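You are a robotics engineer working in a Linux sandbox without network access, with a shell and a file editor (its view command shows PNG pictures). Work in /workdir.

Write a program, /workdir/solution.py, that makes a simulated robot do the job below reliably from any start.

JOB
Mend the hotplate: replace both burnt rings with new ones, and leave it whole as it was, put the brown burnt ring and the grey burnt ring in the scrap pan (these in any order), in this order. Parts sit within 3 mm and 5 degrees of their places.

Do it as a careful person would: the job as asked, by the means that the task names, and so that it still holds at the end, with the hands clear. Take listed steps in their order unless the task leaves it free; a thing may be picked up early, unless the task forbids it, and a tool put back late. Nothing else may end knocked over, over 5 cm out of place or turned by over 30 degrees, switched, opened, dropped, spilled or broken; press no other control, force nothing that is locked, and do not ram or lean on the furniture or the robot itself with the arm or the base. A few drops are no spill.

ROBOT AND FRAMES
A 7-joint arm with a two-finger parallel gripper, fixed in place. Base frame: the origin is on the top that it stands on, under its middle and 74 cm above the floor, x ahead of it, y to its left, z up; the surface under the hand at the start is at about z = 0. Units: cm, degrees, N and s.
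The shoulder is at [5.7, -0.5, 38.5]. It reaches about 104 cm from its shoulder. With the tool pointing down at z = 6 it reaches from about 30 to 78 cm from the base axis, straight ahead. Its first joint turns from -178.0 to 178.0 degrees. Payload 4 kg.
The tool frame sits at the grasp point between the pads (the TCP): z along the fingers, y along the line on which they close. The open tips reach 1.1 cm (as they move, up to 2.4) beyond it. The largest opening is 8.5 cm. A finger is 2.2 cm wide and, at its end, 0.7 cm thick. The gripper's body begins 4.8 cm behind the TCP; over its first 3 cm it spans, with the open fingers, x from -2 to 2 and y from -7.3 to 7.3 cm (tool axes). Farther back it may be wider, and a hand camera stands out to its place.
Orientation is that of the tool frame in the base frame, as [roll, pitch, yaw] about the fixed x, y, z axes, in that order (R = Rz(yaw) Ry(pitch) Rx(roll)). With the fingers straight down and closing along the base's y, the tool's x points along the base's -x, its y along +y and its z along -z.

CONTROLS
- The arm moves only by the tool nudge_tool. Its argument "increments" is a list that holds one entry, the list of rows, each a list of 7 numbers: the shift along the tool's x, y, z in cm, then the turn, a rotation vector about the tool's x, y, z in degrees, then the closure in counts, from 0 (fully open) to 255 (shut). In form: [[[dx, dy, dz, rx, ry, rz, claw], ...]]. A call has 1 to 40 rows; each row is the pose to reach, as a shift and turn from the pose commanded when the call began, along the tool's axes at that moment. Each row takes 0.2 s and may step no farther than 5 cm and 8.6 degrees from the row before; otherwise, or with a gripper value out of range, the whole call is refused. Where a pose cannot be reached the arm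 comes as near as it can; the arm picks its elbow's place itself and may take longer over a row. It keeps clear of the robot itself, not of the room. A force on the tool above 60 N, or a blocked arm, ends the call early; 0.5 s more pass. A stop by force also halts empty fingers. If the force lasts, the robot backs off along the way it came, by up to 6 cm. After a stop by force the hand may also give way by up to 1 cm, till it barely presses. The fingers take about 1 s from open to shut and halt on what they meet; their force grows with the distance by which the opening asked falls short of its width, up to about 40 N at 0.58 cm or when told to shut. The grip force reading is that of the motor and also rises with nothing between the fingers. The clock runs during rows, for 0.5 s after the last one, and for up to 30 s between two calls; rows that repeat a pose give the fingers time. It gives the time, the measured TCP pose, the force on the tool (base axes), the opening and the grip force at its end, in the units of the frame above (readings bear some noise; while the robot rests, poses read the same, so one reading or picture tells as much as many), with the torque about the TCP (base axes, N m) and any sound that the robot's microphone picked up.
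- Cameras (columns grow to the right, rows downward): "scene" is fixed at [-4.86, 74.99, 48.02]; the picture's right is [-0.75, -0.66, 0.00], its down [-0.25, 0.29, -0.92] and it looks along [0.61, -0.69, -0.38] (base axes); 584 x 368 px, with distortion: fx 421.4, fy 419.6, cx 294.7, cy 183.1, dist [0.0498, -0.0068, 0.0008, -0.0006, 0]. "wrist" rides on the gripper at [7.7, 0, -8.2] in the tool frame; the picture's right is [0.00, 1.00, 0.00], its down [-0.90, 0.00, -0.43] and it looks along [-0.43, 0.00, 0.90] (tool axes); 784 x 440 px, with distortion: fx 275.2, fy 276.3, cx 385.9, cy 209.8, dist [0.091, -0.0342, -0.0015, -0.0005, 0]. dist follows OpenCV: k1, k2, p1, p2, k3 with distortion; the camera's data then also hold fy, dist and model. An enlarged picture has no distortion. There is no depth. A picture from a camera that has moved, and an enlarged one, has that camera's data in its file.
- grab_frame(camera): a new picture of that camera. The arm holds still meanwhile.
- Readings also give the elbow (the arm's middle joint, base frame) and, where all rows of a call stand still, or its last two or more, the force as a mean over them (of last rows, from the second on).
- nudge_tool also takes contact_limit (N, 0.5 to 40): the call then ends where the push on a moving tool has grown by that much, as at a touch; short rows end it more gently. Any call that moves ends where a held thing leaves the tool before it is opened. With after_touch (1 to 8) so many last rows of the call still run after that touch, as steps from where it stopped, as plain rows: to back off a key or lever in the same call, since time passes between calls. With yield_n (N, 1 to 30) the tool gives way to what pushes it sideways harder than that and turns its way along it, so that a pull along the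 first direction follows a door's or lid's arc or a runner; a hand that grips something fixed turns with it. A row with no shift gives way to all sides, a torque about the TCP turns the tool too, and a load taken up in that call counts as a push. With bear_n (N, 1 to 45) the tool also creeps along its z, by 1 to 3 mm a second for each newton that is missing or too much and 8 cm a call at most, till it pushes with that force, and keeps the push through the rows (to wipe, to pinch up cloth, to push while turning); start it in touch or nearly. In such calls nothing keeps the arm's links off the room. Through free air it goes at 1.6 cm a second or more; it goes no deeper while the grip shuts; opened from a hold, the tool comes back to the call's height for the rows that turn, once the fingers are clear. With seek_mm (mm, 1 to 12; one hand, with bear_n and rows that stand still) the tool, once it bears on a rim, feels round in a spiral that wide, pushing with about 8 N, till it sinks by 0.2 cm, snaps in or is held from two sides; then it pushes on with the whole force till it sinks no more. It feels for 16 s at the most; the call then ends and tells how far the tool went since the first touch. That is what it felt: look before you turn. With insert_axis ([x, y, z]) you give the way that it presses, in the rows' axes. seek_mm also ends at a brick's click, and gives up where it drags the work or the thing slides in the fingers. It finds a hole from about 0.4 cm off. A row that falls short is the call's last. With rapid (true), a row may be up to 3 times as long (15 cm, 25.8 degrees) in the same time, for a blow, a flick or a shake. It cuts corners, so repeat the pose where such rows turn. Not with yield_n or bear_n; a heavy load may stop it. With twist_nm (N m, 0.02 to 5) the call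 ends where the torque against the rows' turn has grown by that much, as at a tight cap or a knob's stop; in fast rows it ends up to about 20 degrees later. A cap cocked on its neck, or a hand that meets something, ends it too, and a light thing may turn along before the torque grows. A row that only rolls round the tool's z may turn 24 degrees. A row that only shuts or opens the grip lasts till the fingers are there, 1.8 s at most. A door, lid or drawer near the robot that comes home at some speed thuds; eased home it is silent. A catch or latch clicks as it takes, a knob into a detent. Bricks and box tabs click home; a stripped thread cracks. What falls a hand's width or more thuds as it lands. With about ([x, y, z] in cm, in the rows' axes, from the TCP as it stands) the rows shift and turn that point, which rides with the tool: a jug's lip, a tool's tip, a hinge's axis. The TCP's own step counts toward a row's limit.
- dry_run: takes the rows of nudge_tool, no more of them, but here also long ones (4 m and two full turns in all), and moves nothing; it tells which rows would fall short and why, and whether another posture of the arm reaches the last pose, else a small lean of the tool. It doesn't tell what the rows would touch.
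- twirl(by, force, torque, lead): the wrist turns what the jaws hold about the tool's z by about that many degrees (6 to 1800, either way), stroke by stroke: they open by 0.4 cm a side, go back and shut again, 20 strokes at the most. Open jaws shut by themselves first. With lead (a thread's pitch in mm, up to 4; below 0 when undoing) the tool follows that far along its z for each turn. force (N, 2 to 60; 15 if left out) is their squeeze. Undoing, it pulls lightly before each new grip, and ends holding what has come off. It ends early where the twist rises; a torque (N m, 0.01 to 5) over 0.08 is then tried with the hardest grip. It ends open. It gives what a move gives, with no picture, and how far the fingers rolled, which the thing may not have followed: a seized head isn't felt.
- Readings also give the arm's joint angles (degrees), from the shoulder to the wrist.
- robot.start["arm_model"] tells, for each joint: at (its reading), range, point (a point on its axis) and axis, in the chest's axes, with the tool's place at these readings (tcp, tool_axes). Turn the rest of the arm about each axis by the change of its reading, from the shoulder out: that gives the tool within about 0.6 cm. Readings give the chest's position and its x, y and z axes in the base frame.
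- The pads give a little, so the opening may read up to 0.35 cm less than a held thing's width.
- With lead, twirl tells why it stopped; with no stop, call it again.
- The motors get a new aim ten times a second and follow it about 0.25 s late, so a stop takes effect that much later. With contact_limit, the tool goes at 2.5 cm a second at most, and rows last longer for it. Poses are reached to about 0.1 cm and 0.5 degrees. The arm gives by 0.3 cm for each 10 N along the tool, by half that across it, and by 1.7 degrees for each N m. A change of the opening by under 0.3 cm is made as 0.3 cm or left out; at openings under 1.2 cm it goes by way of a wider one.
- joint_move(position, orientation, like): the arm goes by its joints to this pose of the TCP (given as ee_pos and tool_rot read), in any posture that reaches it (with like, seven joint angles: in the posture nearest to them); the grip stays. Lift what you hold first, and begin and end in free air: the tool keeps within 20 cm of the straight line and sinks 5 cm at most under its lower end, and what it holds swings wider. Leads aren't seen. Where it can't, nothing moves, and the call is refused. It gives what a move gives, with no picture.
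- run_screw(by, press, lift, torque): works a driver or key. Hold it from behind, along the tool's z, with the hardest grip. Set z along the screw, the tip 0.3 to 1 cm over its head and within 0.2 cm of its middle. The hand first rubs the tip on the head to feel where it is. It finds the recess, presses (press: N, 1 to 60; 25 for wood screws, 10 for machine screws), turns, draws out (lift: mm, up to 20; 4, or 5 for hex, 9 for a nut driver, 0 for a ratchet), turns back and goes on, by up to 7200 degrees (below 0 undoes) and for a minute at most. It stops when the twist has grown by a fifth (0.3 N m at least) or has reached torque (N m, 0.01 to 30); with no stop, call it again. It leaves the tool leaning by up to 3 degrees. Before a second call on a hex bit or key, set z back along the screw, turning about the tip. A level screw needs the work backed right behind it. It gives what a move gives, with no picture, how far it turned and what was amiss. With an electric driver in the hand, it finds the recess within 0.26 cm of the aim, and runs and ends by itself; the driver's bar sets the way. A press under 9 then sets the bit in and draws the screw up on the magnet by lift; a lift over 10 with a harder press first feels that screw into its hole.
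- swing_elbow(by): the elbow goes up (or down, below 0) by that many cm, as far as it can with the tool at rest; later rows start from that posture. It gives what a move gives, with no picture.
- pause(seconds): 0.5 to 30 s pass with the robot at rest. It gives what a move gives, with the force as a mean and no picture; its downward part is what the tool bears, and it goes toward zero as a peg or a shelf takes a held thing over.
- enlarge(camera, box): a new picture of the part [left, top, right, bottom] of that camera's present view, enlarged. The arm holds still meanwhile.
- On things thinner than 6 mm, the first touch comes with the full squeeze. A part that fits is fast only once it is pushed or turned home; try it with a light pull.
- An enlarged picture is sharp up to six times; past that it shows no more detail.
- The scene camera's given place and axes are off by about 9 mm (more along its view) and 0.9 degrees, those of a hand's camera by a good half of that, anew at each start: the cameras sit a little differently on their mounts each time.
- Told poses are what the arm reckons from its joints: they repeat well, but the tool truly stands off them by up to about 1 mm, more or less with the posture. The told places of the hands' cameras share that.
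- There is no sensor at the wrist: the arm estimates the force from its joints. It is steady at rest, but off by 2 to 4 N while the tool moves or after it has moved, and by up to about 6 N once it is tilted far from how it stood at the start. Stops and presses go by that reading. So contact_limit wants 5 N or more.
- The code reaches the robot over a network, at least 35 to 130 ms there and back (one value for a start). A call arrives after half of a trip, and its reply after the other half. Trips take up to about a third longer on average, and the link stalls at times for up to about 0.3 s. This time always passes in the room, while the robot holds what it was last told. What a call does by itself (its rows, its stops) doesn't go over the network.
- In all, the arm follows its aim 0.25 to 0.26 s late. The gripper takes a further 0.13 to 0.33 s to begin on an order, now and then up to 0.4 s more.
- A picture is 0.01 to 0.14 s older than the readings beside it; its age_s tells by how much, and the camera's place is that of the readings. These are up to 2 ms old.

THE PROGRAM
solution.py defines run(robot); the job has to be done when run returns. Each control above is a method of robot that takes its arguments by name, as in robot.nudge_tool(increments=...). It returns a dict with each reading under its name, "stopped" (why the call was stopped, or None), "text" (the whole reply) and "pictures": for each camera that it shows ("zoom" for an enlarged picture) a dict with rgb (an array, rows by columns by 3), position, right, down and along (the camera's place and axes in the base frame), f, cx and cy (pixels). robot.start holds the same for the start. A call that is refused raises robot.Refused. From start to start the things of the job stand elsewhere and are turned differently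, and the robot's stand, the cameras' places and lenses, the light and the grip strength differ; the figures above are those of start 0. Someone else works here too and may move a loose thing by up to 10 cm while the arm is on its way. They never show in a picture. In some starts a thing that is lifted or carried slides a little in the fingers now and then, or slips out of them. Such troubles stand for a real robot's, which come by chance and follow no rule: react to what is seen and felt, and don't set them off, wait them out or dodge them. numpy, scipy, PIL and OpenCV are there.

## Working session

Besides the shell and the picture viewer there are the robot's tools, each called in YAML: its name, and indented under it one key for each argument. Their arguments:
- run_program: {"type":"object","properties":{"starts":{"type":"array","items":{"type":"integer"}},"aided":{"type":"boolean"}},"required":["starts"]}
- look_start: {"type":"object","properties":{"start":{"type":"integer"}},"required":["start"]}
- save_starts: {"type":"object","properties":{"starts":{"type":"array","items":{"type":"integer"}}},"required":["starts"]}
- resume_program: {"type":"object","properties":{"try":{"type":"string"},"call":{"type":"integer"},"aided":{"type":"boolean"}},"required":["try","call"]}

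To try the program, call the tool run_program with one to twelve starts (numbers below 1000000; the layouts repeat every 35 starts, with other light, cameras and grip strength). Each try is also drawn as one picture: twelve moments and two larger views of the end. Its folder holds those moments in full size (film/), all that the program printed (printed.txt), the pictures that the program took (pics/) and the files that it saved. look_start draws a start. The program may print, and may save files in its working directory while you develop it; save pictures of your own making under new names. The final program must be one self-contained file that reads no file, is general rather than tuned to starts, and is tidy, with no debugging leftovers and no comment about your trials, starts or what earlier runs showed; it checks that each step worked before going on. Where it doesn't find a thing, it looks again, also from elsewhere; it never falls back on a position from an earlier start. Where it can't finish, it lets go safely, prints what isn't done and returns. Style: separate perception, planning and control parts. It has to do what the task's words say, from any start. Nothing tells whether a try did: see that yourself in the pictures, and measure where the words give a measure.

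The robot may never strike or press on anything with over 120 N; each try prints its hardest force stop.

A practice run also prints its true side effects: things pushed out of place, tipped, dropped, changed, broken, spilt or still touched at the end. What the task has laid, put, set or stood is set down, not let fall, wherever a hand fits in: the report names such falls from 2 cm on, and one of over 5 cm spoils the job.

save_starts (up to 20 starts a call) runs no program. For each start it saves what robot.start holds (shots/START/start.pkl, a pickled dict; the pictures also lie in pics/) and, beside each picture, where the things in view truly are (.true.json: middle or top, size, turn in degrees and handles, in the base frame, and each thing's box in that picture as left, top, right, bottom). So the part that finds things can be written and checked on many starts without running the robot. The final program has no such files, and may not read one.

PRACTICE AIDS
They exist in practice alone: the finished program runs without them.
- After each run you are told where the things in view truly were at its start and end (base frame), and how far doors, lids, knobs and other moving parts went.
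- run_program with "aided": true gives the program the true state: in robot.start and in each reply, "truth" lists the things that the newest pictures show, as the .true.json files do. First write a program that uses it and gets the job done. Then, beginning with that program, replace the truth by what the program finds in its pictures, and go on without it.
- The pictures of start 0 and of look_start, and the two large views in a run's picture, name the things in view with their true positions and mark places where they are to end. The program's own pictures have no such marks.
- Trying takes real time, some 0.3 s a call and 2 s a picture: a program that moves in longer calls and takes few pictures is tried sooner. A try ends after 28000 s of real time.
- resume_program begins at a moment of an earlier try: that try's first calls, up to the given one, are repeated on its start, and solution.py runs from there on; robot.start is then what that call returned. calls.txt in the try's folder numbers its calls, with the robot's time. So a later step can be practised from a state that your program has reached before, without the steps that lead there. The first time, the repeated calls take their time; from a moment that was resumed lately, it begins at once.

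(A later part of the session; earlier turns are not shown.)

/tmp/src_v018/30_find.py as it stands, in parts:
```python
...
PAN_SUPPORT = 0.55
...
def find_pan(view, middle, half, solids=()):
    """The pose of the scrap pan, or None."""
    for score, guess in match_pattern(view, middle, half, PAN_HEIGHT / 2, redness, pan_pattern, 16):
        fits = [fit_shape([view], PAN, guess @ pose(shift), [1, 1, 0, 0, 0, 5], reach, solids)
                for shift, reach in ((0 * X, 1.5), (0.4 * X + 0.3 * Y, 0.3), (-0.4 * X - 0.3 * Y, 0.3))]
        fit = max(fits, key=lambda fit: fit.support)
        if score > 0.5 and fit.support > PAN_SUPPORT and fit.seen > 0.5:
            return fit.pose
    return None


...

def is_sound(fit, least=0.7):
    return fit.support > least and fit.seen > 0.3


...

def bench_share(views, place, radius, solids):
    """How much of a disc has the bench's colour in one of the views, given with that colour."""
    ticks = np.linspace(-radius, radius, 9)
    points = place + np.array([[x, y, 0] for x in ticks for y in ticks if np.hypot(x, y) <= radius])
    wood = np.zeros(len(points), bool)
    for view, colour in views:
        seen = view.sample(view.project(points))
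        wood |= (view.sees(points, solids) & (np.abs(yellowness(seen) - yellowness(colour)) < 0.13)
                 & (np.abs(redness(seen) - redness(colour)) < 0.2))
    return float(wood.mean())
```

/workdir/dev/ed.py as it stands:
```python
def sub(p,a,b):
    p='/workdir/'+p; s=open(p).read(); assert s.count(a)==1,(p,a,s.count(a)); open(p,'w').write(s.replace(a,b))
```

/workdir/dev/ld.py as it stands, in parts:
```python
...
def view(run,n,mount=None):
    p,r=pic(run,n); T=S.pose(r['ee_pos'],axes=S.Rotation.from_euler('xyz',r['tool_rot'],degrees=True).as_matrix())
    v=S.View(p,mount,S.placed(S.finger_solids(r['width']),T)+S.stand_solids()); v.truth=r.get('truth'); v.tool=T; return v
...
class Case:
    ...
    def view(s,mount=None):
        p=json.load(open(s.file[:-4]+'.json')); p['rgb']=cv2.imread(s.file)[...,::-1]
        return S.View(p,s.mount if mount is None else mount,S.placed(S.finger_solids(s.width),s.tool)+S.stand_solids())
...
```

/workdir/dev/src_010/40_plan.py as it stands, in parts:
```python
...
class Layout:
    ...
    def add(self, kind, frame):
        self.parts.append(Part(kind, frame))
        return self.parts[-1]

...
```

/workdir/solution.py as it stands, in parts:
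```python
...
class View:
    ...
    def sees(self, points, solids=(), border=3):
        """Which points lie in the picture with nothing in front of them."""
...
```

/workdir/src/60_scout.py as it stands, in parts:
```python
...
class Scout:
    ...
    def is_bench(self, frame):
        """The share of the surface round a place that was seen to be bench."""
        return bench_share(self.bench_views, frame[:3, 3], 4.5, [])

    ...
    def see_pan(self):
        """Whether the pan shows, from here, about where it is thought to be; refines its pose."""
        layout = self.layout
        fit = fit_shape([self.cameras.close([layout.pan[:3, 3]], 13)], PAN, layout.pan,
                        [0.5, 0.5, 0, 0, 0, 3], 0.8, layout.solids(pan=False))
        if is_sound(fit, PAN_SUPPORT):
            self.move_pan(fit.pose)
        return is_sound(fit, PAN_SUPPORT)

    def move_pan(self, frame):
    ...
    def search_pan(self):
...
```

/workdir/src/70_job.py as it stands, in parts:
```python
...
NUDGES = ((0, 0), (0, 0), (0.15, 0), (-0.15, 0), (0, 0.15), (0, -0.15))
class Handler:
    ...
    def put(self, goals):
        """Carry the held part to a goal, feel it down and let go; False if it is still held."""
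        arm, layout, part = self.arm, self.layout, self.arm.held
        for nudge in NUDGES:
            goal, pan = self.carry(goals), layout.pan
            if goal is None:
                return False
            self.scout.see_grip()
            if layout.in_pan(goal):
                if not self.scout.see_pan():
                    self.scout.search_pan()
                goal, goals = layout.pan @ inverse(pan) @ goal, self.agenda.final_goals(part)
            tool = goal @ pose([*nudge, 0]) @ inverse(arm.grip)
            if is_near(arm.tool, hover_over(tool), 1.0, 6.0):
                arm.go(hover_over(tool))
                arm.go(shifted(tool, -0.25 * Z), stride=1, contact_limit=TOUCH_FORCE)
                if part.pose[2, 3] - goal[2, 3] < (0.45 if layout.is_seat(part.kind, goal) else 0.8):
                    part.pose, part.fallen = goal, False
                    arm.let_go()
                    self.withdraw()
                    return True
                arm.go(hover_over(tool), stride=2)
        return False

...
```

View /workdir/pics/m1.png

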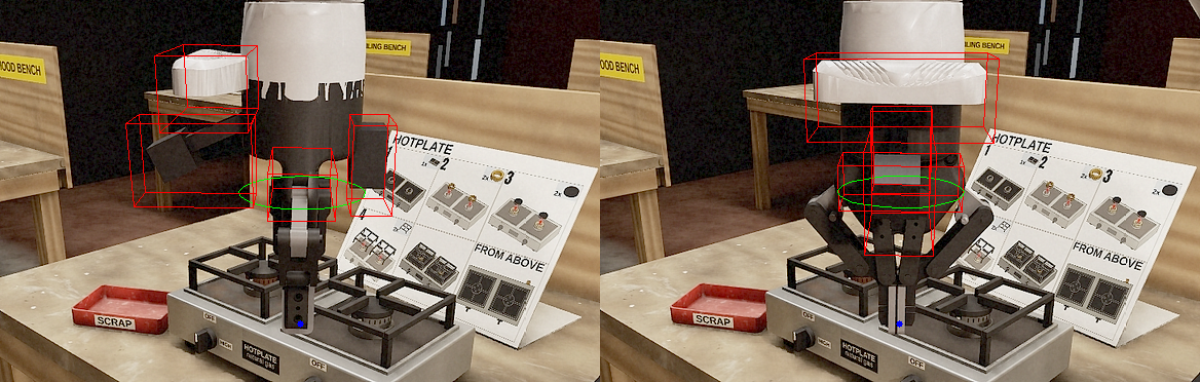

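```bash
cd /workdir; python3 - <<'E'
import sys; sys.path.insert(0,'dev')
from ed import sub
sub('src/30_find.py','''def is_sound(fit, least=0.7):
    return fit.support > least and fit.seen > 0.3
''','''def is_sound(fit, support=0.7, seen=0.3):
    return fit.support > support and fit.seen > seen
''')
sub('src/30_find.py','''        if score > 0.5 and fit.support > PAN_SUPPORT and fit.seen > 0.5:''','''        if score > 0.5 and is_sound(fit, PAN_SUPPORT, 0.5):''')
sub('src/60_scout.py','''        if is_sound(fit, PAN_SUPPORT):
            self.move_pan(fit.pose)
        return is_sound(fit, PAN_SUPPORT)
''','''        shows = is_sound(fit, PAN_SUPPORT, 0.2)
        if shows:
            self.move_pan(fit.pose)
        return shows
''')
sub('src/70_job.py','''        arm, layout, part = self.arm, self.layout, self.arm.held
        for nudge in NUDGES:''','''        arm, layout, part = self.arm, self.layout, self.arm.held
        searched = False
        for nudge in NUDGES:''')
sub('src/70_job.py','''                if not self.scout.see_pan():
                    self.scout.search_pan()
''','''                if not self.scout.see_pan() and not searched:
                    self.scout.search_pan()
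                    searched = True
''')
sub('src/30_find.py','def bench_share(views, place, radius, solids):','def bench_share(views, place, radius):')
sub('src/30_find.py','wood |= (view.sees(points, solids) & (np.abs','wood |= (view.sees(points) & (np.abs')
sub('src/60_scout.py','frame[:3, 3], 4.5, [])','frame[:3, 3], 4.5)')
E
./build.sh final; awk '{print length}' solution.py | sort -n | tail -3; awk 'length>108{print FILENAME":"FNR": "length}' src/*.py; python3 - <<'E'
import ast,re,collections
src=open('/workdir/solution.py').read(); t=ast.parse(src)
words=collections.Counter(re.findall(r'\w+',src))
names=set()
for n in ast.walk(t):
    if isinstance(n,(ast.FunctionDef,ast.ClassDef)): names.add(n.name)
    if isinstance(n,ast.Name) and isinstance(n.ctx,ast.Store): names.add(n.id)
    if isinstance(n,ast.Attribute) and isinstance(n.ctx,ast.Store): names.add(n.attr)
print([n for n in names if words[n]<2])
for f in ast.walk(t):
    if isinstance(f,ast.FunctionDef):
        st={n.id for n in ast.walk(f) if isinstance(n,ast.Name) and isinstance(n.ctx,ast.Store)}|{a.arg for a in f.args.args}
        ld={n.id for n in ast.walk(f) if isinstance(n,ast.Name) and isinstance(n.ctx,ast.Load)}
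        if st-ld-{'_','self'}: print(f.name,st-ld-{'_'})
E
sed -n '/^class Planner/,/def stopovers/p' src/40_plan.py; wc -l /tmp/mc4.txt; grep -v " OK$" /tmp/mc4.txt | cut -c1-200
```

```text
2153 solution.py
107
109
110
src/40_plan.py:435: 110
src/70_job.py:252: 109
[]
find_hotplate {'layout'}
class Planner:
    """Chooses how to move one part among all the rest; goals are poses with their costs."""

    def __init__(self, layout, reach, part, margin=ROOMY):
        self.layout, self.reach, self.part, self.kind = layout, reach, part, part.kind
        self.solids, self.margin, self.known = layout.solids(without=part), margin, {}

    def fits(self, tool, opening):
        key = (opening, *np.rint(20 * tool[:3]).astype(int).flat)
            self.known[key] = hand_body(opening, self.margin).clearance(tool, self.solids) >= 0

    def has_room(self, tool, opening, sidestep=0 * X):
        """Whether the hand, open that far, can come to a pose and leave it."""
        beside = shifted(tool, sidestep)
        return all(self.fits(at, opening) for at in (
            tool, hover_over(beside), shifted(beside, HOVER / 2 * Z), stand_off(beside), beside))

    def sidesteps(self, frame, hold, tool):
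        """Level shifts along the pads, least first, after which the part is free to be lifted.

        Only a part on the bench can be slid out from under a knob or other overhang.
        """
        if frame[2, 3] > PAN_FLOOR / 2:
            yield 0 * X
            return
        points = shaft(self.kind, frame)
        near = [solid for solid in self.solids if solid.distance(points[::7]).min() < 7]
        above = [solid for solid in near if solid.bounds[0][2] > self.kind.height]
        for length in (0,) if hold.offset else (0, -1, 1, -2, 2, -3.5, 3.5, -5, 5):
            shift = length * heading(hand_yaw(tool))
            if least_gap(points + shift, above) > 0.5 and (not length or min(
                    least_gap(points + part * shift, near) for part in (0.5, 1)) > 0.1):
                yield shift

    def grasp(self, frame, hold, tool):
        """How to get at the part with the tool in that pose; None where there is no room."""
        narrow = hold.width + RELEASE_GAP
        for sidestep in self.sidesteps(frame, hold, tool) if self.fits(tool, narrow) else ():
            if self.has_room(tool, narrow, sidestep):
                opening = hold.opening if self.has_room(tool, hold.opening, sidestep) else narrow
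                return Grasp(hold, inverse(tool) @ frame, opening, sidestep)
        return None

    def placings(self, hold, grip, goals, now):
        """The goals at which the part, held that way, can be let go; handiest first."""
        options = ((cost, goal, goal @ inverse(grip)) for cost, goal in goals)
        for cost, goal, tool in self.in_reach(options, now):
            if self.has_room(tool, hold.width + RELEASE_GAP):
                yield cost, goal

    def in_reach(self, options, now):
        """Of the options, which begin with a cost and end with a tool pose, the reachable; handiest first."""
        reach = self.reach
        return cheapest((cost + reach.strain(tool, stand_off(tool))
                         + abs(reach.roll(tool) - reach.roll(now)) / 240, *rest, tool)
                        for cost, *rest, tool in options)

    def transfers(self, start, goals, now):
        """Grasps that fit the part at a pose and at one of the goals, with it; handiest first."""
        ready = []
        for cost, hold, tool in self.in_reach(grasp_poses(self.kind, start), now) if goals else ():
            while ready and ready[0][0] <= cost + 0.5:
                yield ready.pop(0)[1:]
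            grasp = self.grasp(start, hold, tool)
            if grasp is not None:
                cost += 0.5 * (grasp.opening < hold.opening) + 0.5 * np.linalg.norm(grasp.sidestep)
                placings = self.placings(hold, squared(grasp.grip, hold), goals, tool)
                ready = cheapest(ready + [(cost + more, grasp, goal)
                                          for more, goal in itertools.islice(placings, 1)])
        yield from (option[1:] for option in ready)

    def hooks(self, now, is_bench):
        """Ways to draw a ring along the bench with the shut fingers, to where it can be gripped."""
        start, shifts = self.part.pose, []
        rim = surface_points(placed(self.kind.solids, shifted(start, 0.2 * Z)), 0.8)
        for length, angle in itertools.product((4, 7, 10, 13, 16), range(0, 360, 15)):
            shift = length * heading(angle)
            end = shifted(start, shift)
            if (mapped(inverse(self.layout.hotplate), end[:3, 3])[0] < BENCH_FRONT and least_gap(
                    np.vstack([rim + t * shift for t in np.linspace(0.2, 1, 9)]), self.solids) > 0.2):
                shifts.append((length / 4 + 4 * (1 - is_bench(end)), shift))
        tools = [tool for _, tool in self.in_reach(hook_poses(start), now) if self.fits(tool, 0.0)]
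        for _, shift in cheapest(shifts):
            hooks = (hook for hook in (Grasp(None, inverse(tool) @ start, 0.0, shift) for tool in tools)
                     if self.can_draw(hook))
            hooks, end = list(itertools.islice(hooks, 3)), shifted(start, shift)
            if hooks and any(cost < 7 and self.has_room(tool, hold.opening)
                             for cost, hold, tool in self.in_reach(grasp_poses(self.kind, end), now)):
                yield from hooks

    def can_draw(self, hook):
        way = way_to_hook(self.part.pose, hook)
        return np.isfinite(self.reach.strain(*way)) and all(
            self.fits(shifted(a, t * (b - a)[:3, 3]), 0.0)
            for t in (0, 0.5, 0.25, 0.75) for a, b in zip(way, way[1:] + way[1:2]))

    def stopovers(self, places, onward, now):
50 /tmp/mc4.txt
14:5 cpu 95 t 258 g0 c0 b20_ n0 c0 g0 g0 * g0 c0 * b-10_ n-30 M n-NONE n-NONE n-NONE n-NONE HF D n-NONE n-NONE n-NONE n-NONE HF D n-NONE n-NONE n-NONE n-NONE HF [PRINT Stopped because the new ring can
```

```bash
cd /workdir; ls; cat build.sh; pgrep -af fake.py; grep -c . /tmp/mc4.txt; grep -v " OK$" /tmp/mc4.txt; wc -l src/*.py
```

```text
__pycache__
build.sh
dev
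pics
runs
shots
solution.py
src
start0
tab.py
#!/bin/bash
cd /workdir
if [ "$1" = final ]; then cat src/*.py > solution.py; else cat src/*.py dev/tail.py > solution.py; fi
python3 -m py_compile solution.py && wc -l solution.py; python3 -m pyflakes solution.py 2>/dev/null | head
51
14:5 cpu 95 t 258 g0 c0 b20_ n0 c0 g0 g0 * g0 c0 * b-10_ n-30 M n-NONE n-NONE n-NONE n-NONE HF D n-NONE n-NONE n-NONE n-NONE HF D n-NONE n-NONE n-NONE n-NONE HF [PRINT Stopped because the new ring cannot be reached. Not done: the new ring of burner 2 is not in its place; the cap of burner 2 ]
   170 src/00_head.py
   227 src/10_shapes.py
   194 src/20_fit.py
   297 src/30_find.py
   648 src/40_plan.py
   188 src/50_control.py
   176 src/60_scout.py
   253 src/70_job.py
  2153 total
```

```bash
cd /workdir; cat src/60_scout.py
```

```text
# ----------------------------------------------------------------------------
# Control: looking for things
# ----------------------------------------------------------------------------

class Scout:
    """Takes the camera to where it can see, and keeps the layout up to date."""

    def __init__(self, arm, cameras, layout):
        self.arm, self.cameras, self.layout = arm, cameras, layout
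        self.bench_views = []

    def visits(self, target, distance, count):
        """Bring the camera to see a place, from up to so many sides."""
        arm = self.arm
        options = viewpoints(target, distance, arm.reach, self.layout.solids(arm.held), arm.tool)
        return itertools.islice((tool for tool in options if arm.travel(tool)), count)

    def find_hotplate(self):
        """Find the hotplate, and note the ring, cap and grate on each of its burners."""
        arm, layout = self.arm, self.layout
        arm.go(at_height(arm.tool, max(TALLEST + 10, arm.tool[2, 3])))
        for bearing in (0, 45, -45, 90, -90, 20, -20):
            if arm.lookout(bearing):
                guesses = hotplate_guesses(self.cameras.wide(), 50 * heading(bearing), 60)
                if any(self.measure_hotplate(guess) for guess in guesses):
                    return
        raise Failure("the hotplate was not found")

    def measure_hotplate(self, guess):
        """Fit the hotplate and the camera's mount to views from afar and from near by."""
        def fitted(frame, play, reach):
            return fit_shape(views, HOTPLATE, frame, [play, play, 0, 0, 0, 2 * play], reach,
                             mount_play=MOUNT_PLAY)

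        def stand(frame):
            layout.hotplate = frame
            layout.parts = [Part(kind, layout.seat(burner, kind), burner)
                            for burner in BURNERS for kind in (BURNT_RING, CAP, GRATE)]

        layout, ends = self.layout, [mapped(guess, [0, y, TRAY_Z]) for y in BURNER_OFFSETS]
        views = [self.cameras.close(ends, 17) for _ in self.visits(np.mean(ends, axis=0), 32, 2)]
        fit = fitted(guess, 2.0, 2.5) if views else Fit(guess, 0.0, 0.0)
        rough = face_front(views, fit.pose) if fit.support > 0.55 else None
        if rough is None:
            return False
        stand(rough)
        for end in ends:
            views += [self.cameras.close([end], 13) for _ in self.visits(end + 3 * Z, 13, 2)]
        for view in views:
            view.mount = views[0].mount
        stand(fitted(rough, 0.5, 0.5).pose)
        self.cameras.mount = views[0].mount
        return True

    def find_loose_things(self):
        """Look over the bench round the hotplate until the pan and two new rings are found."""
        layout = self.layout
        places = [(6, -30), (8, 28), (16, 5), (6, 45), (-5, 30), (6, -50), (-5, -35)]
        for turn, (x, y) in enumerate(2 * places):
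            target = mapped(layout.hotplate, [x, y, 0])
            for _ in self.visits(target, 32 if turn < len(places) else 22, 1 + turn // len(places)):
                self.survey(target)
            if turn > 0 and len(layout.of(NEW_RING)) >= 2 and layout.pan is not None:
                return
        raise Failure("the scrap pan was not found" if layout.pan is None
                      else "two new rings were not found")

    def survey(self, middle):
        """Note the bench, the pan and the new rings that show from here."""
        layout, view = self.layout, self.cameras.wide()
        colour = bench_colour(view, layout.hotplate, layout.solids())
        if colour is not None:
            self.bench_views.append((view, colour))
        if layout.pan is None:
            layout.pan = find_pan(view, middle, 40, layout.solids())
        for guess in ring_guesses(view, middle, 40, layout.solids()):
            if all(apart(guess, ring.pose) > 1.8 * RING_RADIUS for ring in layout.of(NEW_RING)):
                views, solids = [self.cameras.close([guess[:3, 3]], 7)], layout.solids()
                frame = refit(views, NEW_RING, guess, solids)
                if frame is not None and is_brass(views, frame, solids):
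                    layout.parts.append(Part(NEW_RING, frame))

    def is_bench(self, frame):
        """The share of the surface round a place that was seen to be bench."""
        return bench_share(self.bench_views, frame[:3, 3], 4.5)

    def see(self, part):
        """Whether a part shows, from here, about where it is thought to be; refines its pose."""
        view = self.cameras.close([part.middle], part.kind.radius + 2.5)
        frame = refit([view], part.kind, part.pose, self.layout.solids(without=part))
        if frame is not None:
            part.pose = frame
        return frame is not None

    def search(self, part):
        """Look for a part round where it was last known, from several sides and ever farther off."""
        layout, kind, last = self.layout, part.kind, part.pose
        part.astray = True
        floor, top = (at_height(last, z)[:3, 3] for z in (0, TRAY_Z + GRATE_HEIGHT))
        target = floor if layout.burner_at(at_height(last, TRAY_Z)) is None else top - 3 * Z
        for half, distance in ((8, 13), (8, 18), (16, 22), (16, 16), (30, 32), (30, 26)):
            views = [self.cameras.close([floor, top], half + kind.radius)
                     for _ in self.visits(target, distance + kind.radius, 2)]
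            solids = layout.solids(backdrop=False)
            for fit in find_part(views, kind, last, half, solids):
                if layout.admits(part, fit.pose):
                    part.pose = resting_pose(views, kind, fit, layout.levels(kind, fit.pose), solids)
                    part.astray = False
                    return
        raise Failure(f"the {kind.name} was not found again")

    def locate(self, part):
        if part.astray or not self.see(part):
            self.search(part)

    def inspect(self):
        """Look over both burners, and find again whatever is no longer where it was."""
        layout = self.layout
        for burner in BURNERS:
            target = layout.seat(burner, CAP)[:3, 3]
            views = [self.cameras.close([target], 13) for _ in self.visits(target, 13, 2)]
            for part in sorted(layout.parts, key=lambda part: -part.middle[2]):
                if views and layout.burner_at(part.pose) == burner:
                    solids = layout.solids(without=part)
                    fit = fit_part(views, part.kind, part.pose, [0.3, 0.3, 0, 0, 0, 3], 0.6, solids)
                    if fit.seen > 0.5 and is_sound(fit):
                        part.pose = fit.pose
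                    elif fit.seen > 0.5:
                        self.search(part)

    def see_pan(self):
        """Whether the pan shows, from here, about where it is thought to be; refines its pose."""
        layout = self.layout
        fit = fit_shape([self.cameras.close([layout.pan[:3, 3]], 13)], PAN, layout.pan,
                        [0.5, 0.5, 0, 0, 0, 3], 0.8, layout.solids(pan=False))
        shows = is_sound(fit, PAN_SUPPORT, 0.2)
        if shows:
            self.move_pan(fit.pose)
        return shows

    def move_pan(self, frame):
        layout = self.layout
        shift = frame @ inverse(layout.pan)
        if not is_near(frame, layout.pan, 1.0, 6.0):
            for part in layout.parts:
                if layout.in_pan(part.pose):
                    part.pose = shift @ part.pose
        layout.pan = frame

    def search_pan(self):
        layout = self.layout
        for distance in (26, 36):
            for _ in self.visits(layout.pan[:3, 3], distance, 3):
                frame = find_pan(self.cameras.wide(), layout.pan[:3, 3], 35, layout.solids(pan=False))
                if frame is not None:
                    self.move_pan(min(frame, frame @ pose(yaw=180), key=lambda option: abs(
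                        wrap(yaw_of(option) - yaw_of(layout.pan)))))
                    self.see_pan()
                    return
        raise Failure("the scrap pan was not found again")

    def inspect_pan(self):
        """Make sure of where the pan and the burnt rings are."""
        self.search_pan()
        for ring in self.layout.of(BURNT_RING):
            self.locate(ring)

    def see_grip(self):
        """Look at the held part, and take note if it has slid in the fingers."""
        arm, part = self.arm, self.arm.held
        view = self.cameras.close([part.middle], part.kind.radius + 2)
        frame = fit_held(view, part.kind, arm.tool, arm.grip)
        if frame is not None and not is_near(frame, part.pose, 0.27, 1.0 + 7 / part.kind.radius):
            part.pose, arm.grip = frame, inverse(arm.tool) @ frame
```

```bash
cd /workdir; cat src/70_job.py
```

```text
# ----------------------------------------------------------------------------
# Control: moving parts
# ----------------------------------------------------------------------------

MOST_MOVES, MOST_CHECKS, MOST_DEAD_ENDS = 50, 4, 2
NUDGES = ((0, 0), (0, 0), (0.15, 0), (-0.15, 0), (0, 0.15), (0, -0.15))


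class Handler:
    """Takes parts from where they are to where they should be."""

    def __init__(self, arm, scout, layout, agenda):
        self.arm, self.scout, self.layout, self.agenda = arm, scout, layout, agenda
        self.moved, self.dead_ends = [], 0

    def goal_sets(self, moves, margins):
        """Planners with goals, best first: the moves' own, then stops on the bench on the way there."""
        stranded = []
        for margin in margins:
            planners = [(Planner(self.layout, self.arm.reach, move.part, margin), move) for move in moves]
            yield from ((planner, move.goals) for planner, move in planners)
            for planner, move in planners:
                if move.onward:
                    places = planner.bench_places(move.onward[0][1], self.scout.is_bench)
                    stranded.append((planner, any_turn(places)))
                    for goals in planner.stopovers(places, move.onward, self.arm.tool):
                        yield planner, goals
        yield from stranded

    def plan(self, planner, goals):
        """The handiest grasp with which the arm can bring a part to one of the goals, or None."""
        arm, part = self.arm, planner.part
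        for grasp, goal in itertools.islice(planner.transfers(part.pose, goals, arm.tool), 20):
            grip = squared(grasp.grip, grasp.hold)
            (off, lifted, _, pick), place = way_in(part.pose, grasp), goal @ inverse(grip)
            there = next(arm.ways(arm.tool, off, min(arm.opening, grasp.opening)), None)
            across = arm.ways(lifted, hover_over(place), grasp.hold.width, part, grip)
            if there and any(arm.can_follow([*there, [pick], [lifted], *legs, [place], [stand_off(place)]])
                             for legs in itertools.islice(across, 3)):
                return grasp
        return None

    def withdraw(self):
        self.arm.go(hover_over(self.arm.tool), stand_off(self.arm.tool), stride=3)

    def approach(self, part, grasp):
        """Stand off a part and look at it; False if it lies otherwise than planned."""
        arm, planned = self.arm, part.pose
        arm.set_fingers(min(arm.opening, grasp.opening))
        for look in (self.scout.locate, None):
            if not arm.travel(way_in(part.pose, grasp)[0]):
                raise Mishap(f"no way leads to the {part.kind.name}")
            arm.set_fingers(grasp.opening)
            if look:
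                look(part)
            if not is_near(part.pose, planned, 0.5, 6.0):
                return False
            if is_near(arm.tool, way_in(part.pose, grasp)[0], 1.5, 8.0):
                break
        return True

    def pick(self, part, grasp):
        arm, (off, over, beside, tool) = self.arm, way_in(part.pose, grasp)
        arm.go(over)
        if arm.go(beside, tool, stride=1, contact_limit=BUMP_FORCE) and arm.take(part, grasp.hold):
            arm.go(beside, over, stride=2)
            return
        arm.set_fingers(grasp.opening)
        arm.go(at_height(beside, arm.tool[2, 3] + 0.4), over, off, stride=3)
        part.astray = True
        raise Mishap(f"the fingers did not get hold of the {part.kind.name}")

    def carry(self, goals):
        """Bring the held part over the handiest goal that its grip allows; that goal, or None."""
        arm = self.arm
        for margin in (ROOMY, TIGHT):
            planner = Planner(self.layout, arm.reach, arm.held, margin)
            for _, goal in itertools.islice(planner.placings(arm.hold, arm.grip, goals, arm.tool), 10):
                tool = hover_over(goal @ inverse(arm.grip))
                if is_near(arm.tool, tool, 0.5, 3.0) or arm.travel(tool):
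                    return goal
        return None

    def put(self, goals):
        """Carry the held part to a goal, feel it down and let go; False if it is still held."""
        arm, layout, part = self.arm, self.layout, self.arm.held
        searched = False
        for nudge in NUDGES:
            goal, pan = self.carry(goals), layout.pan
            if goal is None:
                return False
            self.scout.see_grip()
            if layout.in_pan(goal):
                if not self.scout.see_pan() and not searched:
                    self.scout.search_pan()
                    searched = True
                goal, goals = layout.pan @ inverse(pan) @ goal, self.agenda.final_goals(part)
            tool = goal @ pose([*nudge, 0]) @ inverse(arm.grip)
            if is_near(arm.tool, hover_over(tool), 1.0, 6.0):
                arm.go(hover_over(tool))
                arm.go(shifted(tool, -0.25 * Z), stride=1, contact_limit=TOUCH_FORCE)
                if part.pose[2, 3] - goal[2, 3] < (0.45 if layout.is_seat(part.kind, goal) else 0.8):
                    part.pose, part.fallen = goal, False
                    arm.let_go()
                    self.withdraw()
                    return True
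                arm.go(hover_over(tool), stride=2)
        return False

    def put_anywhere(self):
        """Set the held part down at any free place, or else on whatever is under it."""
        arm, part = self.arm, self.arm.held
        if part.kind is GRATE:
            goals = self.agenda.final_goals(part) + self.agenda.stack_goals(part)
        else:
            planner = Planner(self.layout, arm.reach, part)
            goals = any_turn(planner.bench_places(part.pose, self.scout.is_bench))
        if not self.put(goals):
            self.put_here()

    def put_here(self):
        arm, part = self.arm, self.arm.held
        arm.go(shifted(arm.tool, -(part.pose[2, 3] + 0.3) * Z), stride=1, contact_limit=TOUCH_FORCE)
        part.astray = True
        arm.let_go()
        self.withdraw()

    def make(self, moves, margins):
        """Make one of the moves, or a part of it; False if there is no plan for any."""
        for planner, goals in self.goal_sets(moves, margins):
            grasp = self.plan(planner, goals)
            if grasp is not None:
                self.moved.append(planner.part)
                if self.approach(planner.part, grasp):
                    self.pick(planner.part, grasp)
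                    if not self.put(goals):
                        self.put_anywhere()
                    self.scout.locate(planner.part)
                return True
        return False

    def draw_out(self, part):
        """Draw a ring out of a spot where it cannot be gripped; False if there is no plan for that."""
        arm, planner = self.arm, Planner(self.layout, self.arm.reach, part, TIGHT)
        if part.kind.radius != RING_RADIUS or part.pose[2, 3] > 0 or tilt_of(part.pose) > 0:
            return False
        for hook in itertools.islice(planner.hooks(arm.tool, self.scout.is_bench), 30):
            off, *way = way_to_hook(part.pose, hook)
            if any(arm.can_follow(legs + [[tool] for tool in way])
                   for legs in itertools.islice(arm.ways(arm.tool, off, hook.opening), 3)):
                if self.approach(part, hook):
                    off, over, *way = way_to_hook(part.pose, hook)
                    arm.go(over)
                    if arm.go(*way, stride=1, contact_limit=BUMP_FORCE):
                        part.pose = shifted(part.pose, hook.sidestep)
                    arm.go(at_height(arm.tool, way[0][2, 3]), way[0], over, off, stride=2)
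                    part.astray = True
                    self.recover()
                return True
        return False

    def advance(self, moves):
        """Make a move; where the arm is twisted or gets nowhere, from a new posture and with less room."""
        arm = self.arm
        is_stuck = any(self.moved[-3:].count(move.part) == 3 for move in moves)
        if not is_stuck and not arm.is_twisted and self.make(moves, (ROOMY, TIGHT)):
            return
        arm.lookout(arm.reach.bearing(arm.tool))
        if (self.make(moves, (TIGHT,) if is_stuck else (ROOMY, TIGHT))
                or any(self.draw_out(move.part) for move in moves)):
            return
        self.dead_ends += 1
        for move in moves:
            move.part.astray, move.part.fallen = True, False
        trouble = Failure if self.dead_ends > MOST_DEAD_ENDS else Mishap
        raise trouble(f"the {moves[0].part.kind.name} cannot be reached")

    def recover(self):
        """After a mishap, free the hand and find out how things lie."""
        self.arm.rise(8)
        if self.arm.held is not None:
            self.put_anywhere()
            self.arm.rise(4)
        self.arm.set_fingers(FULL_OPENING)
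        for part in self.layout.parts:
            if part.astray:
                self.scout.search(part)
        self.scout.inspect()

    def work(self, due):
        """Make the moves that are due until there are none."""
        shaken = False
        for _ in range(MOST_MOVES):
            try:
                if shaken:
                    self.recover()
                shaken, moves = False, due()
                if not moves:
                    return
                self.advance(moves)
            except (Mishap, self.arm.robot.Refused) as mishap:
                print(f"{mishap}; trying again")
                shaken = True
        raise Failure("too many moves went wrong")

    def finish(self, due, check):
        """Work, check the result, and make good what the check brings to light."""
        for _ in range(MOST_CHECKS):
            self.work(due)
            check()
            if not due():
                return
        raise Failure("the result did not pass its check")

    def stand_clear(self):
        """Leave the hand empty and well above the work."""
        try:
            if self.arm.held is not None:
                self.put_here()
            self.arm.rise(12)
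        except (Mishap, self.arm.robot.Refused) as mishap:
            print(f"While standing clear: {mishap}")


# ----------------------------------------------------------------------------
# The job
# ----------------------------------------------------------------------------

def undone(layout, agenda):
    """In words, what is left of the job."""
    if layout.hotplate is None or layout.pan is None:
        return ["the whole job"]
    return ([f"the {kind.name} of burner {burner + 1} is not in its place" for burner in BURNERS
             for kind in (NEW_RING, CAP, GRATE) if not layout.seated(burner, kind)]
            + [f"the burnt ring of burner {ring.burner + 1} is not in the pan"
               for ring in agenda.unscrapped()])


def run(robot):
    layout = Layout()
    arm = Arm(robot, layout)
    scout, agenda = Scout(arm, Cameras(robot, arm), layout), Agenda(layout, arm.reach)
    handler = Handler(arm, scout, layout, agenda)
    try:
        scout.find_hotplate()
        scout.find_loose_things()
        handler.finish(agenda.mending, scout.inspect)
        scout.search_pan()
        handler.finish(agenda.scrapping, scout.inspect_pan)
        print("The hotplate is mended and both burnt rings are in the scrap pan.")
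    except (Failure, Mishap, robot.Refused) as failure:
        print(f"Stopped because {failure}. Not done: {'; '.join(undone(layout, agenda)) or 'a last check'}.")
    handler.stand_clear()
```

```bash
cd /workdir; pkill -f dev/fake.py; cat src/40_plan.py | sed -n 1,330p
```

```text
# ----------------------------------------------------------------------------
# Planning: what stands where
# ----------------------------------------------------------------------------

BURNERS = (0, 1)
SEAT_HEIGHTS = {BURNT_RING.name: SEAT_Z, NEW_RING.name: SEAT_Z, CAP.name: CAP_SEAT_Z,
                GRATE.name: TRAY_Z}


class Part:
    """A loose part: its pose when last known, and the burner that it belongs to, if any.

    It is astray while its pose is unknown, and fallen till it has been set down again.
    """

    def __init__(self, kind, frame, burner=None):
        self.kind, self.pose, self.burner = kind, frame, burner
        self.astray = self.fallen = False

    @property
    def middle(self):
        return mapped(self.pose, self.kind.height / 2 * Z)


class Layout:
    """All that is known to stand on the bench."""

    def __init__(self):
        self.hotplate, self.pan, self.parts = None, None, []

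    def of(self, *kinds):
        return [part for part in self.parts if any(part.kind is kind for kind in kinds)]

    def others(self, part):
        return [other for other in self.parts if other is not part and not other.astray]

    def backdrop(self):
        """What may stand behind the hotplate: close by, unless a part lies there on the bench."""
        rears = [mapped(inverse(self.hotplate), part.middle)[0] - part.kind.radius - 1
                 for part in self.parts if part.pose[2, 3] < HOVER + 1]
        return placed(backdrop_solids(min([LEAFLET_FOOT] + rears)), self.hotplate)

    def solids(self, without=None, pan=True, backdrop=True):
        if self.hotplate is None:
            return stand_solids() + [Solid.box([-150, -150, 0], [150, 150, TALLEST])]
        solids = stand_solids() + placed(hotplate_solids(), self.hotplate) + self.backdrop() * backdrop
        if pan and self.pan is not None:
            solids += placed(PAN.solids, self.pan)
        for part in self.others(without):
            solids += placed(part.kind.solids, part.pose)
        return solids

    def admits(self, part, frame):
        """Whether a part could be at a pose without reaching into anything else."""
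        core = np.vstack([solid.core() for solid in placed(part.kind.solids, frame)])
        solids = self.solids(without=part, backdrop=bool(frame[2, 3] > PAN_HEIGHT / 2))
        return core[:, 2].min() > 0 and least_gap(core, solids) > 0

    def seat(self, burner, kind):
        """Where a part of that kind belongs on a burner."""
        return self.hotplate @ pose([0, BURNER_OFFSETS[burner], SEAT_HEIGHTS[kind.name]])

    def burner_at(self, frame):
        """The burner on whose half of the hotplate a place lies, or None."""
        x, y, z = mapped(inverse(self.hotplate), frame[:3, 3])
        on_top = abs(x) < BODY_HIGH[0] + 1 and abs(y) < BODY_HIGH[1] + 1 and z > TRAY_Z - 2
        return int(y > 0) if on_top else None

    def is_seat(self, kind, frame):
        """Whether a part of that kind would sit right on a burner at that pose."""
        burner, turn = self.burner_at(frame), 2.5 if kind is NEW_RING or kind is GRATE else 181
        return (burner is not None and tilt_of(frame) < 4
                and is_near(frame, self.seat(burner, kind), 0.33, turn))

    def is_seated(self, part):
        return (self.is_seat(part.kind, part.pose) and not part.fallen and not part.astray
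                and part.burner in (None, self.burner_at(part.pose)))

    def seated(self, burner, kind):
        """The part of a kind that sits in its place on a burner, or None."""
        return next((part for part in self.of(kind)
                     if self.burner_at(part.pose) == burner and self.is_seated(part)), None)

    def in_pan(self, frame):
        x, y, z = mapped(inverse(self.pan), frame[:3, 3])
        return abs(x) < PAN_HALF[0] - 2 and abs(y) < PAN_HALF[1] - 2 and z < 1.5

    def levels(self, kind, frame):
        """The heights at which a part may lie flat near a place."""
        if self.burner_at(frame) is None:
            return [PAN_FLOOR if self.in_pan(frame) else 0.0]
        if kind is GRATE:
            return [TRAY_Z, STACKED_Z]
        return [TRAY_Z, SEAT_HEIGHTS[kind.name]]

    def lanes(self, start, end):
        """Points to carry a small part by, so that it could hardly fall onto a grate; best first."""
        ends = mapped(inverse(self.hotplate), [start[:3, 3], end[:3, 3]])
        front = [mapped(self.hotplate, [BODY_HIGH[0] + 5.5, y, 0]) for y in np.clip(ends[:, 1], -22, 22)]

        def cost(via):
            points = polyline([start[:3, 3], *via, end[:3, 3]], 60) * [1, 1, 0]
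            over = sum(np.abs(mapped(inverse(at_height(grate.pose, 0)), points)).max(axis=1)
                       < GRATE_HALF + 2.5 for grate in self.of(GRATE)) > 0
            return np.linalg.norm(np.diff(points, axis=0), axis=1).sum() * (1 + 4 * over.mean())

        options = sorted(([], front[:1], front[1:], front), key=cost)
        return list(itertools.takewhile(len, options))


# ----------------------------------------------------------------------------
# Planning: room and reach
# ----------------------------------------------------------------------------

FULL_OPENING, RELEASE_GAP = 8.5, 0.8
HOVER, BACK_OFF, HOOK_DEPTH = 3.8, 5.0, 1.0
ROOMY, TIGHT = 0.08, 0.03


def cheapest(options):
    """The options, each of which begins with its cost, by rising cost; without the impossible ones."""
    return sorted((option for option in options if np.isfinite(option[0])), key=lambda option: option[0])


def surface_points(solids, spacing):
    rows = []
    for solid in solids:
        ticks = [np.linspace(-h, h, max(int(np.ceil(2 * h / spacing)) + 1, 2)) for h in solid.half]
        if solid.is_round:
            rim = solid.half[0] * heading(np.linspace(0, 360, 3 * len(ticks[0]), endpoint=False))
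            points = np.concatenate([rim + z * Z for z in ticks[2]])
        else:
            points = np.array(list(itertools.product(*ticks)))
            points = points[np.isclose(np.abs(points), solid.half).any(axis=1)]
        rows.append(mapped(solid.frame, points))
    return np.concatenate(rows)


def shaft(kind, frame):
    """Points that a part passes as it is lowered to a pose or lifted from it."""
    points = surface_points(placed(kind.solids, frame), 0.5)
    return np.concatenate([points + rise * Z for rise in np.arange(0.5, HOVER, 0.8)])


def least_gap(points, solids):
    return min((solid.distance(points).min() for solid in solids), default=np.inf)


def meets(kind, frame, other):
    return least_gap(shaft(kind, frame), placed(other.kind.solids, other.pose)) < 0.25


class Body:
    """Points that move with the tool, each with the gap that it has to keep."""

    def __init__(self, points, gaps):
        self.points, self.gaps = points, gaps

    def holding(self, kind, grip):
        points = surface_points(placed(kind.solids, grip), 0.6)
        return Body(np.vstack([self.points, points]), np.r_[self.gaps, np.full(len(points), 0.5)])

    def clearance(self, tool, solids):
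        """By how much the body keeps its gaps from the bench and the solids, up to 3 cm."""
        points = mapped(tool, self.points)
        least = min((points[:, 2] - self.gaps).min(), 3.0)
        low, high = points.min(axis=0) - 4, points.max(axis=0) + 4
        for solid in solids:
            bottom, top = solid.bounds
            if least > -1 and ((top > low) & (bottom < high)).all():
                near = ((points > bottom - 4) & (points < top + 4)).all(axis=1)
                if near.any():
                    least = min(least, (solid.distance(points[near]) - self.gaps[near]).min())
        return least


@functools.lru_cache(maxsize=None)
def hand_body(opening, margin=ROOMY):
    """The hand; the gap that it keeps grows by the margin for each cm from the finger tips."""
    points = np.concatenate([surface_points([solid], 0.4 if solid.frame[2, 3] > -2 else 1.5)
                             for solid in hand_solids(opening)])
    return Body(points, np.clip(margin * (tip_depth(opening) - points[:, 2]), 0, 1.5) + 0.12)


class Reach:
    """A quick measure of how well the arm reaches a pose, from the lengths of its links."""

    def __init__(self, start):
        model = start["arm_model"]
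        points = np.array(model["point"]) + start["chest position"]
        self.shoulder = np.r_[points[0, :2], points[1, 2]]
        upper, lower = (np.linalg.norm(points[i] - points[i + 2]) for i in (1, 3))
        self.hand = np.linalg.norm(np.array(model["point"][5]) - model["tcp"])
        self.near, self.far = (np.sqrt(upper ** 2 + lower ** 2 + 2 * upper * lower * np.cos(bend))
                               for bend in np.radians(model["range"][3][::-1]))

    def wrist(self, tool):
        return tool[:3, 3] - self.hand * tool[:3, 2] - self.shoulder

    def bearing(self, tool):
        x, y, _ = self.wrist(tool)
        return np.degrees(np.arctan2(y, x))

    def roll(self, tool):
        """About the last joint's angle, near 0 with the camera on the side away from the robot."""
        return wrap(hand_yaw(tool) - self.bearing(tool) - 20)

    def strain(self, *tools):
        """0 for easy poses, more near the arm's limits, infinite beyond them."""
        worst = 0.0
        for tool in tools:
            wrist = self.wrist(tool)
            span, roll = np.linalg.norm(wrist), abs(self.roll(tool))
            slack = min(span - self.near, self.far - span, np.linalg.norm(wrist[:2]) - 18)
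            if slack < 0.8 or roll > 155:
                return np.inf
            worst = max(worst, max(4 - slack, 0) + max(roll - 100, 0) / 25)
        return worst


def hover_over(tool):
    return shifted(tool, HOVER * Z)


def stand_off(tool):
    """Where the empty hand comes from and goes to: up a little, then back along its fingers."""
    return shifted(tool, HOVER * Z - BACK_OFF * tool[:3, 2])


def way_in(frame, grasp):
    """The tool's poses on the way to a part: standing off, hovering, beside any overhang, at the part."""
    tool = frame @ inverse(grasp.grip)
    beside = shifted(tool, grasp.sidestep)
    return stand_off(beside), hover_over(beside), shifted(beside, 0.4 * Z), tool


# ----------------------------------------------------------------------------
# Planning: viewpoints and paths
# ----------------------------------------------------------------------------

def viewpoints(target, distance, reach, solids, now):
    """Tool poses from which the hand's camera sees a place well, each from a new side."""
    options, used = [], []
    for yaw, lean, farther in itertools.product(hand_yaw(now) + np.arange(0, 360, 30),
                                                (0, 15, 30, 45, -15, -30), (1.0, 1.5)):
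        tool = hand_pose(target, yaw, lean)
        tool = shifted(tool, -farther * distance * tool[:3, 2])
        aim = mapped(tool, CAMERA_PLACE + (farther * distance + 9) * unit(np.array(CAMERA_AIM)))
        tool = shifted(tool, (target - aim) * [1, 1, 0])
        turn = abs(reach.roll(tool) - reach.roll(now))
        options.append((reach.strain(tool) + abs(lean - 15) / 15 + turn / 90 + 3 * farther, tool))
    around = np.vstack([target, target + 3 * heading(np.arange(0, 360, 60))])
    for _, tool in cheapest(options):
        eye = mapped(tool, CAMERA_PLACE)
        if (all(abs(wrap(hand_yaw(tool) - yaw)) > 50 for yaw in used)
                and hand_body(FULL_OPENING).clearance(tool, solids) > 1.5
                and not any(solid.hides(around, eye).any() for solid in solids
                            if solid.half.min() > 1.5 and solid.distance(around).min() > 0.3)):
            used.append(hand_yaw(tool))
            yield tool


def polyline(corners, count):
    """Evenly spaced points along a line through the corners, both ends among them."""
    corners = np.array(corners)
    along = np.r_[0, np.cumsum(np.linalg.norm(np.diff(corners, axis=0), axis=1) + 1e-9)]
    return np.stack([np.interp(np.linspace(0, along[-1], count + 1), along, column)
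                     for column in corners.T], axis=1)


def round_base(start, end, reach):
    """Points on the arc about the robot that leads from one pose to another."""
    ends = np.array([start[:2, 3], end[:2, 3]]) - reach.shoulder[:2]
    bearings = np.linspace(*np.degrees(np.arctan2(ends[:, 1], ends[:, 0])), 7)
    radii = np.linspace(*np.linalg.norm(ends, axis=1), 7)
    return list(reach.shoulder + radii[1:-1, None] * heading(bearings[1:-1]))


def sweep(start, end, reach, via=()):
    """Poses at small steps from one tool pose to another, turning the way that the wrist can."""
    turn = reach.roll(end) - reach.roll(start) + reach.bearing(end) - reach.bearing(start)
    if abs(wrap(turn)) < 20:
        turn = wrap(turn)
    rest = untwist(inverse(start) @ pose(yaw=-turn) @ end)[3:]
    corners = np.array([start[:3, 3], *via, end[:3, 3]])
    count = 1 + int(max(np.linalg.norm(np.diff(corners[:, :2], axis=0), axis=1).sum() / 0.5,
                        np.linalg.norm(corners[-1] - corners[0]) / 0.5,
                        np.hypot(abs(turn) + abs(rest[2]), np.linalg.norm(rest[:2]))))
    places = np.c_[polyline(corners[:, :2], count), np.linspace(start[2, 3], end[2, 3], count + 1)]
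    return [pose(place, axes=(pose(yaw=t * turn) @ start @ twist(np.r_[0, 0, 0, t * rest]))[:3, :3])
            for t, place in zip(np.linspace(0, 1, count + 1)[1:], places[1:])]


def routes(start, end, body, solids, reach, lanes=()):
    """Paths that keep clear of everything, each with legs up, across and down.

    They run along the lanes, straight or round the robot, as low as can be and then higher.
    """
    gap = min(1.0, body.clearance(start, solids) - 0.1, body.clearance(end, solids) - 0.1)
    low, high = sorted((start[2, 3], end[2, 3]))
    vias = [*lanes, []] + [round_base(start, end, reach)] * (apart(start, end) > 12)
    for rises in ((low - high, 0, 1.2, 2.5, 4, 6, 8, 11), (14, 19, 25, 32)):
        for via in vias:
            for height in high + np.array(rises):
                up, down = (at_height(tool, max(height, tool[2, 3])) for tool in (start, end))
                legs = [sweep(start, up, reach)] if height > start[2, 3] + 0.01 else []
                legs += [sweep(up, down, reach, via)]
                legs += [sweep(down, end, reach)] if height > end[2, 3] + 0.01 else []
                path = sum(legs, [])
                middle = len(path) // 2
                if all(body.clearance(tool, solids) > gap for tool in path[middle::-3] + path[middle::3]):
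                    yield legs
                    break


# ----------------------------------------------------------------------------
# Planning: grasps and places
# ----------------------------------------------------------------------------

# A hold on a part, the part's pose in the tool's frame, the opening on the way in, and the level
# shift by which the hand keeps clear of an overhang on its way in and out.
Grasp = namedtuple("Grasp", "hold grip opening sidestep")


def grasp_poses(kind, frame):
    """Holds and tool poses that would grip a part, each with a cost for its awkwardness.

    A grate is gripped in the angles between its spokes, which centres it.  A round part is
    gripped across its middle, from any side and with the hand leaning as need be; where there is
    no room for that, a ring is gripped by its wall.  The pads keep off a new ring's notch.
```

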